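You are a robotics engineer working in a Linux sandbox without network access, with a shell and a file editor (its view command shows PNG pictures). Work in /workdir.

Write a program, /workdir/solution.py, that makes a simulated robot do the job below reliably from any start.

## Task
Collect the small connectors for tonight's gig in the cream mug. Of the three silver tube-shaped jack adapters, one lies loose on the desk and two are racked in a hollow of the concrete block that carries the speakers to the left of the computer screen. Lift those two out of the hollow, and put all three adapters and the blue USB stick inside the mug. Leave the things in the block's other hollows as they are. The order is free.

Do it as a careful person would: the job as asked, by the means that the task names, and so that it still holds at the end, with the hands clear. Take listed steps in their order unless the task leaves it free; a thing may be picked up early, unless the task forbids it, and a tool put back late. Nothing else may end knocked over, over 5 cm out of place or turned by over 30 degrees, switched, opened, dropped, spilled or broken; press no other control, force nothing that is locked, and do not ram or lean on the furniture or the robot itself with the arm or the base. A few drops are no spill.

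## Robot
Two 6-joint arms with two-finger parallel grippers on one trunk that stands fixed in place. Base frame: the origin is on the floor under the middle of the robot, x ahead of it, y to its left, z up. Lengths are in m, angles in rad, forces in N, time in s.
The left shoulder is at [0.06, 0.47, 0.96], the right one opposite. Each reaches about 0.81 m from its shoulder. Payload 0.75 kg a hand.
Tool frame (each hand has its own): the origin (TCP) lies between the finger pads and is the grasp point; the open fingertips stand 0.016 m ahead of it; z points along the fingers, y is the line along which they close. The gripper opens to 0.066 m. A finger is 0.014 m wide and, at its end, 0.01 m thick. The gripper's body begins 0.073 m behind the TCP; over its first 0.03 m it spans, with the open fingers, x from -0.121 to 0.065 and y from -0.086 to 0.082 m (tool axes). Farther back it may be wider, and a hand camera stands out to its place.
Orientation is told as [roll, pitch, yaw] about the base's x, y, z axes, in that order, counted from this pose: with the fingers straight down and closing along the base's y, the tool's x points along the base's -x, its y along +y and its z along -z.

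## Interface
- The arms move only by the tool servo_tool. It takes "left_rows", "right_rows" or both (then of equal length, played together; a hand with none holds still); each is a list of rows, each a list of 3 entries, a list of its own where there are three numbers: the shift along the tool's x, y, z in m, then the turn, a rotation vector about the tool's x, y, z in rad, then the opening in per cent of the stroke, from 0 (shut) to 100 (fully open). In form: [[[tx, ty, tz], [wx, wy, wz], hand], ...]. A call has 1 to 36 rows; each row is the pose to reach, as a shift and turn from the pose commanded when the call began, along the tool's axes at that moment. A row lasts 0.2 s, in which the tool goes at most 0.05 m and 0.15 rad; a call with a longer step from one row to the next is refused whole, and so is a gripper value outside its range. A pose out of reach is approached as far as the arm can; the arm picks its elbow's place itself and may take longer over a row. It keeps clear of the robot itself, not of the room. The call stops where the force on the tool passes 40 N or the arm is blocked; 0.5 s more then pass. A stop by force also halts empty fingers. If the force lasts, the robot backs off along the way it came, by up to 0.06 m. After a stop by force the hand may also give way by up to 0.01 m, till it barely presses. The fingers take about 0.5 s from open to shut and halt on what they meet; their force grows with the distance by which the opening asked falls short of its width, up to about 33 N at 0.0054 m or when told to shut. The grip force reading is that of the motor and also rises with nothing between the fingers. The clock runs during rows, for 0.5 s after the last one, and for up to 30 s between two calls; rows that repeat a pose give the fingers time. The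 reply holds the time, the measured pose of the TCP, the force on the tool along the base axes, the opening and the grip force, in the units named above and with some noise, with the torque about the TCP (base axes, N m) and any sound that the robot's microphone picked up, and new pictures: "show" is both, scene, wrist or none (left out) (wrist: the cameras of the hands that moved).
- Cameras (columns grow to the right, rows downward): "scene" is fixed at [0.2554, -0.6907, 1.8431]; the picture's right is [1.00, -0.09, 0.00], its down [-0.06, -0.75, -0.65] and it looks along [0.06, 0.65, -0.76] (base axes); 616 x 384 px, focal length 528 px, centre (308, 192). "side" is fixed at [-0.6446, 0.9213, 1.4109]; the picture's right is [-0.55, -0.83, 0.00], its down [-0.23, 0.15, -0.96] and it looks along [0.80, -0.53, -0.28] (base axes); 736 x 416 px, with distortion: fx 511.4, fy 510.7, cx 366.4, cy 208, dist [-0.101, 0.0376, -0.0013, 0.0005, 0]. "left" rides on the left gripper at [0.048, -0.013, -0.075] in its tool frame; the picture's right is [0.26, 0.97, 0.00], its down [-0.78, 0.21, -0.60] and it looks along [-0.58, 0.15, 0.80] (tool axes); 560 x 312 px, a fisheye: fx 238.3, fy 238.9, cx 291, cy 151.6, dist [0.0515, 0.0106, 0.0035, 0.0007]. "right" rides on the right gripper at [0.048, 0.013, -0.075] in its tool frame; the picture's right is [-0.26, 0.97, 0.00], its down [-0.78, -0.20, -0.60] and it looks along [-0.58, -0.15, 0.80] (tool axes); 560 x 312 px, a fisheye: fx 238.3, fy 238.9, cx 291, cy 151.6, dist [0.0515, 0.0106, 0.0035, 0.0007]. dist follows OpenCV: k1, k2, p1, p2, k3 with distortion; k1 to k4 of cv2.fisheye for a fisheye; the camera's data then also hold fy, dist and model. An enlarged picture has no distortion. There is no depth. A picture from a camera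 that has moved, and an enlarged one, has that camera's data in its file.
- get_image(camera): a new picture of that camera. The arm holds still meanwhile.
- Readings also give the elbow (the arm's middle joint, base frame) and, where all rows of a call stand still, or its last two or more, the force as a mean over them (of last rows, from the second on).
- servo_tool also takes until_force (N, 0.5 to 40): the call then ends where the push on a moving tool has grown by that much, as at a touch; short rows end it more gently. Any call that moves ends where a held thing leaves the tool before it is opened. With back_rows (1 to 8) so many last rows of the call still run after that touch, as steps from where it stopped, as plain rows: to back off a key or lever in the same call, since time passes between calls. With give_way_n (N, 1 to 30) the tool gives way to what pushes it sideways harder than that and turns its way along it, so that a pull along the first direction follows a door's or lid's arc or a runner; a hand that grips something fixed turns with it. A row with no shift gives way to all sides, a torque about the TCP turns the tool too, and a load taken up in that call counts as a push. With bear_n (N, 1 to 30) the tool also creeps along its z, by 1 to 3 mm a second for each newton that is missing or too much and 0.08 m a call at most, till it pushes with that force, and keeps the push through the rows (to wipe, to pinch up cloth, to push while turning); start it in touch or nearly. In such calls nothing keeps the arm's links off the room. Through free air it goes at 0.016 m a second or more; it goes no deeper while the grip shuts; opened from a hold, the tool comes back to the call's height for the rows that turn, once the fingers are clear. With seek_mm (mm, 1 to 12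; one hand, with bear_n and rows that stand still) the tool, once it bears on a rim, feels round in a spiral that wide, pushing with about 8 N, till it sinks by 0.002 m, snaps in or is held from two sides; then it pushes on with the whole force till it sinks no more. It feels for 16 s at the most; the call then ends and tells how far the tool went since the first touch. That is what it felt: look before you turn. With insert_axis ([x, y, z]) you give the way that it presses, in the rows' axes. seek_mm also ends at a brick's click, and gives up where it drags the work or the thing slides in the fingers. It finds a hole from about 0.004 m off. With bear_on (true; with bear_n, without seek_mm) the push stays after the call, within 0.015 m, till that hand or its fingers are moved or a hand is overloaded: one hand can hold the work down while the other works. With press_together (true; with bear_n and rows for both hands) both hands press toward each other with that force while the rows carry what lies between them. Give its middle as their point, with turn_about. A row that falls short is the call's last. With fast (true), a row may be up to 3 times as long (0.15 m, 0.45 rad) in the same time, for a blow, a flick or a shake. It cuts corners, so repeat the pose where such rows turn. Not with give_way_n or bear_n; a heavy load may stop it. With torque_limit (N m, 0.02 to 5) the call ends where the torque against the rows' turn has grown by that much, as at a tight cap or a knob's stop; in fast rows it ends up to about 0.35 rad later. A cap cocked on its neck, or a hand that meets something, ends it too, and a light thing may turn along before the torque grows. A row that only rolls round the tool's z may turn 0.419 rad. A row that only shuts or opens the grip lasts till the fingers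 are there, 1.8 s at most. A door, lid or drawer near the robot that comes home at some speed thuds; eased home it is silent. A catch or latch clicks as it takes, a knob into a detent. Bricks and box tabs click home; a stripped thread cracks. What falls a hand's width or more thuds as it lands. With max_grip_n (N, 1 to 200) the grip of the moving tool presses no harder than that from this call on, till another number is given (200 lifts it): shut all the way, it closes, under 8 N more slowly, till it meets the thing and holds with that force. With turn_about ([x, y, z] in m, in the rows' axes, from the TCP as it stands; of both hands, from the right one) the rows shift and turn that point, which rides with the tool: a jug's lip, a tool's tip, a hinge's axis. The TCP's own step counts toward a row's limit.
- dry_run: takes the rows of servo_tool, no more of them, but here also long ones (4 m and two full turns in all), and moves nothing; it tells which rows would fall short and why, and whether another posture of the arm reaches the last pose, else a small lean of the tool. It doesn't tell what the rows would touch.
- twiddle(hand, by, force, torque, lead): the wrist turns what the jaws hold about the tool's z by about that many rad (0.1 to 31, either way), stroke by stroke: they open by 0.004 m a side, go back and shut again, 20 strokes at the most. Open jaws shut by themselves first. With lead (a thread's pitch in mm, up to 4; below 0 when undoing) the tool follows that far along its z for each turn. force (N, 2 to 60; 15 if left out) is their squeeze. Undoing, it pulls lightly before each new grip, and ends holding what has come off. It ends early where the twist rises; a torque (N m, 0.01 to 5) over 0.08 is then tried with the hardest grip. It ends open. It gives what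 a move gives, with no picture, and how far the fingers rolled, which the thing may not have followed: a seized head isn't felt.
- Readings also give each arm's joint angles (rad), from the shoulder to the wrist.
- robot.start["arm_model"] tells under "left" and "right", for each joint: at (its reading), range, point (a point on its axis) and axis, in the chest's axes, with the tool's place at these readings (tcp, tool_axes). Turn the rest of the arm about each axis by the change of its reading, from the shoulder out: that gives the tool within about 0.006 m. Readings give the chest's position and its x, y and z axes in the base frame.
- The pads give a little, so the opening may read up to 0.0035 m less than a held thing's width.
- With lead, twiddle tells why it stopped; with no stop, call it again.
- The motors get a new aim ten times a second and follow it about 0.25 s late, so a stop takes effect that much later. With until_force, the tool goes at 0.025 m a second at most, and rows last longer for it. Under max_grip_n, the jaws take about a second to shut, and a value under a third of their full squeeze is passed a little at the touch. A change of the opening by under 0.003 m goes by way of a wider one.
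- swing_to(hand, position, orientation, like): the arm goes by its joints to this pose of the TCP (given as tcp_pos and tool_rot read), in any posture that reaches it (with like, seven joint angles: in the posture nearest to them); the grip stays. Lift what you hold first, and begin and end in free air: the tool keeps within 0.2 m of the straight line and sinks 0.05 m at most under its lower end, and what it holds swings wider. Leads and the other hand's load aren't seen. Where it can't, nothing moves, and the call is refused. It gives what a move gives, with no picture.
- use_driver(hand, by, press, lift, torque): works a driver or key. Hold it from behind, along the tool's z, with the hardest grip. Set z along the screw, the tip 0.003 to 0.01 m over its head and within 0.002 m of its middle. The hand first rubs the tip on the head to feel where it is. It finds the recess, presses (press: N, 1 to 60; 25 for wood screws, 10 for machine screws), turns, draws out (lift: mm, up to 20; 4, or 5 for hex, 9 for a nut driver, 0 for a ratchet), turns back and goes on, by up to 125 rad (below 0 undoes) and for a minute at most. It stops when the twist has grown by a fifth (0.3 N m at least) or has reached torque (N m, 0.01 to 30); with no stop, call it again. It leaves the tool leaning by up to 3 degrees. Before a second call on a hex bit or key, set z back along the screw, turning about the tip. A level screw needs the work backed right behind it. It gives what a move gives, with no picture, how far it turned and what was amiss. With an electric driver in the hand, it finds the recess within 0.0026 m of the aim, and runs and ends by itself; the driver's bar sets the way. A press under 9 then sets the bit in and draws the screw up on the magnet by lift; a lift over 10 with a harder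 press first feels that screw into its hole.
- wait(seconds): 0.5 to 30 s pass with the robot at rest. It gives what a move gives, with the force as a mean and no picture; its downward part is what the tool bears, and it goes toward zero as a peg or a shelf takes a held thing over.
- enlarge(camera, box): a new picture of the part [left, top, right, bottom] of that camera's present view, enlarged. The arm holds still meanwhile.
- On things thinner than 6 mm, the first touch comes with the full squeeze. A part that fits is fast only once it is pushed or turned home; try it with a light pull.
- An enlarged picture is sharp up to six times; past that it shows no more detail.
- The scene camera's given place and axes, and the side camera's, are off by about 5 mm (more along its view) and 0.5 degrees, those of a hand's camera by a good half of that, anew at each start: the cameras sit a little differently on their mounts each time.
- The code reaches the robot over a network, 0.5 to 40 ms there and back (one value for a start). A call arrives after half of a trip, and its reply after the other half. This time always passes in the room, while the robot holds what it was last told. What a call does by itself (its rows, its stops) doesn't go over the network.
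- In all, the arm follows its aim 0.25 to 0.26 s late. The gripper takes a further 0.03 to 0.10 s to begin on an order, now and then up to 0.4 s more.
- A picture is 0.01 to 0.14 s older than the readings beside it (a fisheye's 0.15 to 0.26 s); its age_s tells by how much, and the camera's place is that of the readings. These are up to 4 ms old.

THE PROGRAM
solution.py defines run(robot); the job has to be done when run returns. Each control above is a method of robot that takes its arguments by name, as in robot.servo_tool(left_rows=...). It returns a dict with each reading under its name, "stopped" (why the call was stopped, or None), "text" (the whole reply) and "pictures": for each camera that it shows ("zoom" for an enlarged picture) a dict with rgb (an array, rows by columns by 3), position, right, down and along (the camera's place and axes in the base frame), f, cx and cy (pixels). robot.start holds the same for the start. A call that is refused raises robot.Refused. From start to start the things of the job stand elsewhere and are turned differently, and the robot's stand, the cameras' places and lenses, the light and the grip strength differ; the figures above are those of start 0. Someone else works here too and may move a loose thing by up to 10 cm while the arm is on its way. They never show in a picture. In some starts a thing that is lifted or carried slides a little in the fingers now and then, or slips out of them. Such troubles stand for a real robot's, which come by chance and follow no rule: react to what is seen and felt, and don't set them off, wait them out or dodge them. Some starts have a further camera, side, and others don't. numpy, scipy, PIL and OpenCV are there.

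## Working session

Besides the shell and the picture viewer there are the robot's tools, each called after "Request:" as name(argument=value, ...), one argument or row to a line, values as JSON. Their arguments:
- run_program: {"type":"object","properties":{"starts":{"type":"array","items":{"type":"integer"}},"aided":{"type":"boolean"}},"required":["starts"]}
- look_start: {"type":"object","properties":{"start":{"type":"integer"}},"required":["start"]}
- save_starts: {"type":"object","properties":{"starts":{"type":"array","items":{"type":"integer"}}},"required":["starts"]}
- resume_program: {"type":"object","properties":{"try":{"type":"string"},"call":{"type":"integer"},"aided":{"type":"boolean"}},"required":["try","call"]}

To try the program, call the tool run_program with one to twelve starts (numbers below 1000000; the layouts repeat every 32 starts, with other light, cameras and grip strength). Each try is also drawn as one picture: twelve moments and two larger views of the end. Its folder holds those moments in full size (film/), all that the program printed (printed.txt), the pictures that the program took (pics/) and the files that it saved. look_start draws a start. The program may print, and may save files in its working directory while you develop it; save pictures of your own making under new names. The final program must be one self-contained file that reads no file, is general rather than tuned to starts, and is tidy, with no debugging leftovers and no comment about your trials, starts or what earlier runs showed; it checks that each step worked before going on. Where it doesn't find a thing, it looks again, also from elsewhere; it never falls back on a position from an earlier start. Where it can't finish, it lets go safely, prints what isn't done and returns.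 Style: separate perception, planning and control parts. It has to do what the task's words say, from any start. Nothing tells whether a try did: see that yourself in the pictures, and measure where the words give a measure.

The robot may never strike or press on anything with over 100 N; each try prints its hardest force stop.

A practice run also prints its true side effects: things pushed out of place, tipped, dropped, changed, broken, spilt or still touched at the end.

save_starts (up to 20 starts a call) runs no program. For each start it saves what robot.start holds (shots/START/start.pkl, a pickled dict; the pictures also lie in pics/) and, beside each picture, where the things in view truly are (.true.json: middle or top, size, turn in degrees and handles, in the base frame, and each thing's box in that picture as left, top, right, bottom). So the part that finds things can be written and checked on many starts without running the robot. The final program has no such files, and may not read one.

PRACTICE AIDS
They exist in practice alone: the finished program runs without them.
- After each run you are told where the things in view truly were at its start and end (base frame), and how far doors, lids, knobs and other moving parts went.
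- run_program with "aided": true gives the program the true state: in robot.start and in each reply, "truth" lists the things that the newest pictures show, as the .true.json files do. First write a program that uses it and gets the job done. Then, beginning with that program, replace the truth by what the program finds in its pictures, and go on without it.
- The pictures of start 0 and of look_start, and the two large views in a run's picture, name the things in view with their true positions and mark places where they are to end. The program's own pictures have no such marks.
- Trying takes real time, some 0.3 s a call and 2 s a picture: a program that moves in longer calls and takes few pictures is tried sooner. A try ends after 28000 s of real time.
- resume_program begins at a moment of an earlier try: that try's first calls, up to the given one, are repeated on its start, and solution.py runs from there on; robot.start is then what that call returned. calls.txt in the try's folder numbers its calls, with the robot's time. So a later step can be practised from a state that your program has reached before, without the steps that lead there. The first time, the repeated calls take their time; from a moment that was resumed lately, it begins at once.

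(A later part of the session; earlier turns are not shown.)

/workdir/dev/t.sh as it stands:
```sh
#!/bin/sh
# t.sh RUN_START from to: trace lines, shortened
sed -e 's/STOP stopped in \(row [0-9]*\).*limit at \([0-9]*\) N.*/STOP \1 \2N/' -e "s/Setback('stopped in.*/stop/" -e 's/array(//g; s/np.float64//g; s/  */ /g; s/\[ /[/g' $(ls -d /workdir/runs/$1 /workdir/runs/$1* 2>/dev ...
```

```bash
cd /workdir && dev/t.sh 044_start217 0 400 185 | grep -v "find_mug\|sight_mug\|find_again"| head -50
```

```text
1 fetch_racked
1 look_into_hollow
13 find_barrel_faces p5 0.62[61. -30.4 5.9] 0.30[83.3 -24.9 7. ] 0.23[134. -0.4 6.9] j[646 233 1009] y-62 t128 m[480 -59 847] y102 t0 j[772 265 1000] y-62 t90 j[524 130 806] y-90 t90 u[
13 plan_barrel_grasp p5 None 0.3s
13 pull_forward
13 plan_hook_stroke p5 [('h-16 d-4 l0', [81.2, -30. , 19. ])), ('h-16 d-0 l0', [82.2, -30. , 7.5])), ('h-16 d-0 l0', [29.1, -30. , 6.5]))] 0.4s
21 steer p7 heel [-51.3 -15.6 23.2] miss [0. 0.6 0.2] F [1. 0. -2.]
28 steer p9 heel [13.6 -19. 24.6] miss [-0.1 0.2 1.7] F [6. -3. -2.]
31 steer p9 heel [43.3 -18.9 23.1] miss [-0.4 0.3 0.1] F [7. -4. -1.]
35 look_into_hollow
46 find_barrel_faces p15 0.59[59.7 -30.6 6.6] 0.27[62.9 -22.6 6.4] 0.25[136.1 -2.1 7. ] j[643 234 1006] y-62 t128 m[480 -59 847] y102 t0 j[772 265 1000] y-62 t90 j[524 130 806] y-90 t90
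46 plan_barrel_grasp p15 None 0.4s
46 pull_forward
46 plan_hook_stroke p15 [('h-16 d-4 l0', [80.7, -30. , 19. ])), ('h-16 d-0 l0', [82.7, -30. , 7.5])), ('h-16 d-0 l0', [31. , -30. , 6.5]))] 0.5s
55 steer p17 heel [-50.6 -16.1 24.5] miss [0.8 0.1 1.5] F [2. -2. -2.]
57 steer p18 heel [11.8 -17.4 23.5] miss [-0.6 1.9 0.6] F [-0. -0. -1.]
60 steer p18 heel [42.7 -19.3 23.2] miss [-0.5 -0.1 0.2] F [8. -4. -1.]
63 look_into_hollow
75 find_barrel_faces p24 0.56[61.2 -30.4 6.1] 0.27[60.8 -23. 7. ] 0.24[136.9 -0.8 6.9] j[646 234 1005] y-62 t126 m[480 -59 847] y102 t0 j[771 265 1000] y-62 t90 j[524 130 806] y-90 t90 
75 plan_barrel_grasp p24 None 0.4s
75 pull_forward
75 plan_hook_stroke p24 [('h-14 d-4 l0', [83.3, -27. , 19. ])), ('h-14 d-0 l0', [84.3, -27. , 7.4])), ('h-14 d-0 l0', [31.1, -27. , 6.4]))] 0.6s
81 steer p26 heel [-52. -14.1 22.6] miss [-0.3 0.4 -0.3] F [7. -5. -2.]
89 steer p28 heel [14.4 -17.4 23.6] miss [0.9 0.1 0.6] F [3. -2. -2.]
92 steer p28 heel [45.9 -16.7 25.2] miss [0.5 0.9 2.3] F [0. -1. -2.]
95 look_into_hollow
106 find_barrel_faces p34 0.53[61.7 -32.6 6.3] 0.26[56.3 -23.5 7. ] 0.24[130.9 -2. 7.1] j[644 233 1006] y-61 t126 m[480 -59 847] y102 t0 j[771 264 1000] y-60 t90 j[524 130 806] y-90 t90
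106 plan_barrel_grasp p34 None 0.4s
106 pull_forward
106 plan_hook_stroke p34 [('h-16 d-4 l0', [80.8, -30. , 19. ])), ('h-16 d-0 l0', [82.8, -30. , 7.5])), ('h-16 d-0 l0', [29.2, -30. , 6.5]))] 0.6s
116 steer p36 heel [-50.9 -15.6 22.5] miss [0.4 0.7 -0.4] F [8. -5. -1.]
124 steer p38 heel [14.7 -19. 24.5] miss [0.4 0.2 1.5] F [5. -3. -3.]
128 steer p38 heel [43.2 -19.5 24.3] miss [-0.1 -0.3 1.4] F [3. -1. -3.]
131 look_into_hollow
142 find_barrel_faces p44 0.51[61.3 -33.1 6.1] 0.25[63.4 -23.1 5.8] 0.24[139.7 -1.9 7. ] j[646 234 1009] y-62 t126 m[480 -59 847] y102 t0 j[770 264 1000] y-60 t90 j[524 130 806] y-90 t9
142 plan_barrel_grasp p44 None 0.4s
142 pull_forward
142 plan_hook_stroke p44 [('h-16 d-4 l0', [79.5, -33. , 19. ])), ('h-18 d-0 l0', [80.5, -33. , 7.4])), ('h-18 d-0 l0', [27.1, -33. , 6.4]))] 0.6s
152 steer p46 heel [-51.1 -19.7 22.4] miss [0.2 -0.4 -0.6] F [-3. -1. -2.]
160 steer p48 heel [14. -22.8 23. ] miss [0. -0.6 0.1] F [2. -2. -2.]
162 steer p48 heel [42.2 -22.4 22.6] miss [0.2 -0.1 -0.3] F [7. -3. -1.]
165 look_into_hollow
176 find_barrel_faces p54 0.50[58.2 -32. 6.1] 0.28[123.4 -28.9 6. ] 0.25[136.9 -1.4 7.1] j[644 235 1005] y-80 t126 m[480 -59 847] y102 t0 j[768 264 1000] y-60 t90 j[524 130 806] y-90 t9
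176 plan_barrel_grasp p54 None 0.4s
176 pull_forward
176 plan_hook_stroke p54 [('h-12 d-4 l0', [85., -25., 19.])), ('h-12 d-0 l0', [86. , -25. , 7.4])), ('h-12 d-0 l0', [35.8, -25. , 6.4]))] 0.6s
185 steer p56 heel [-51.7 -13.7 23.4] miss [0.3 0.2 0.4] F [2. -0. -1.]
192 steer p58 heel [9.8 -17.3 23. ] miss [-0.4 -0.4 0.1] F [-5. 4. -0.]
195 steer p58 heel [47.1 -17. 25.5] miss [0.3 -0.1 2.5] F [2. -1. -2.]
199 look_into_hollow
```

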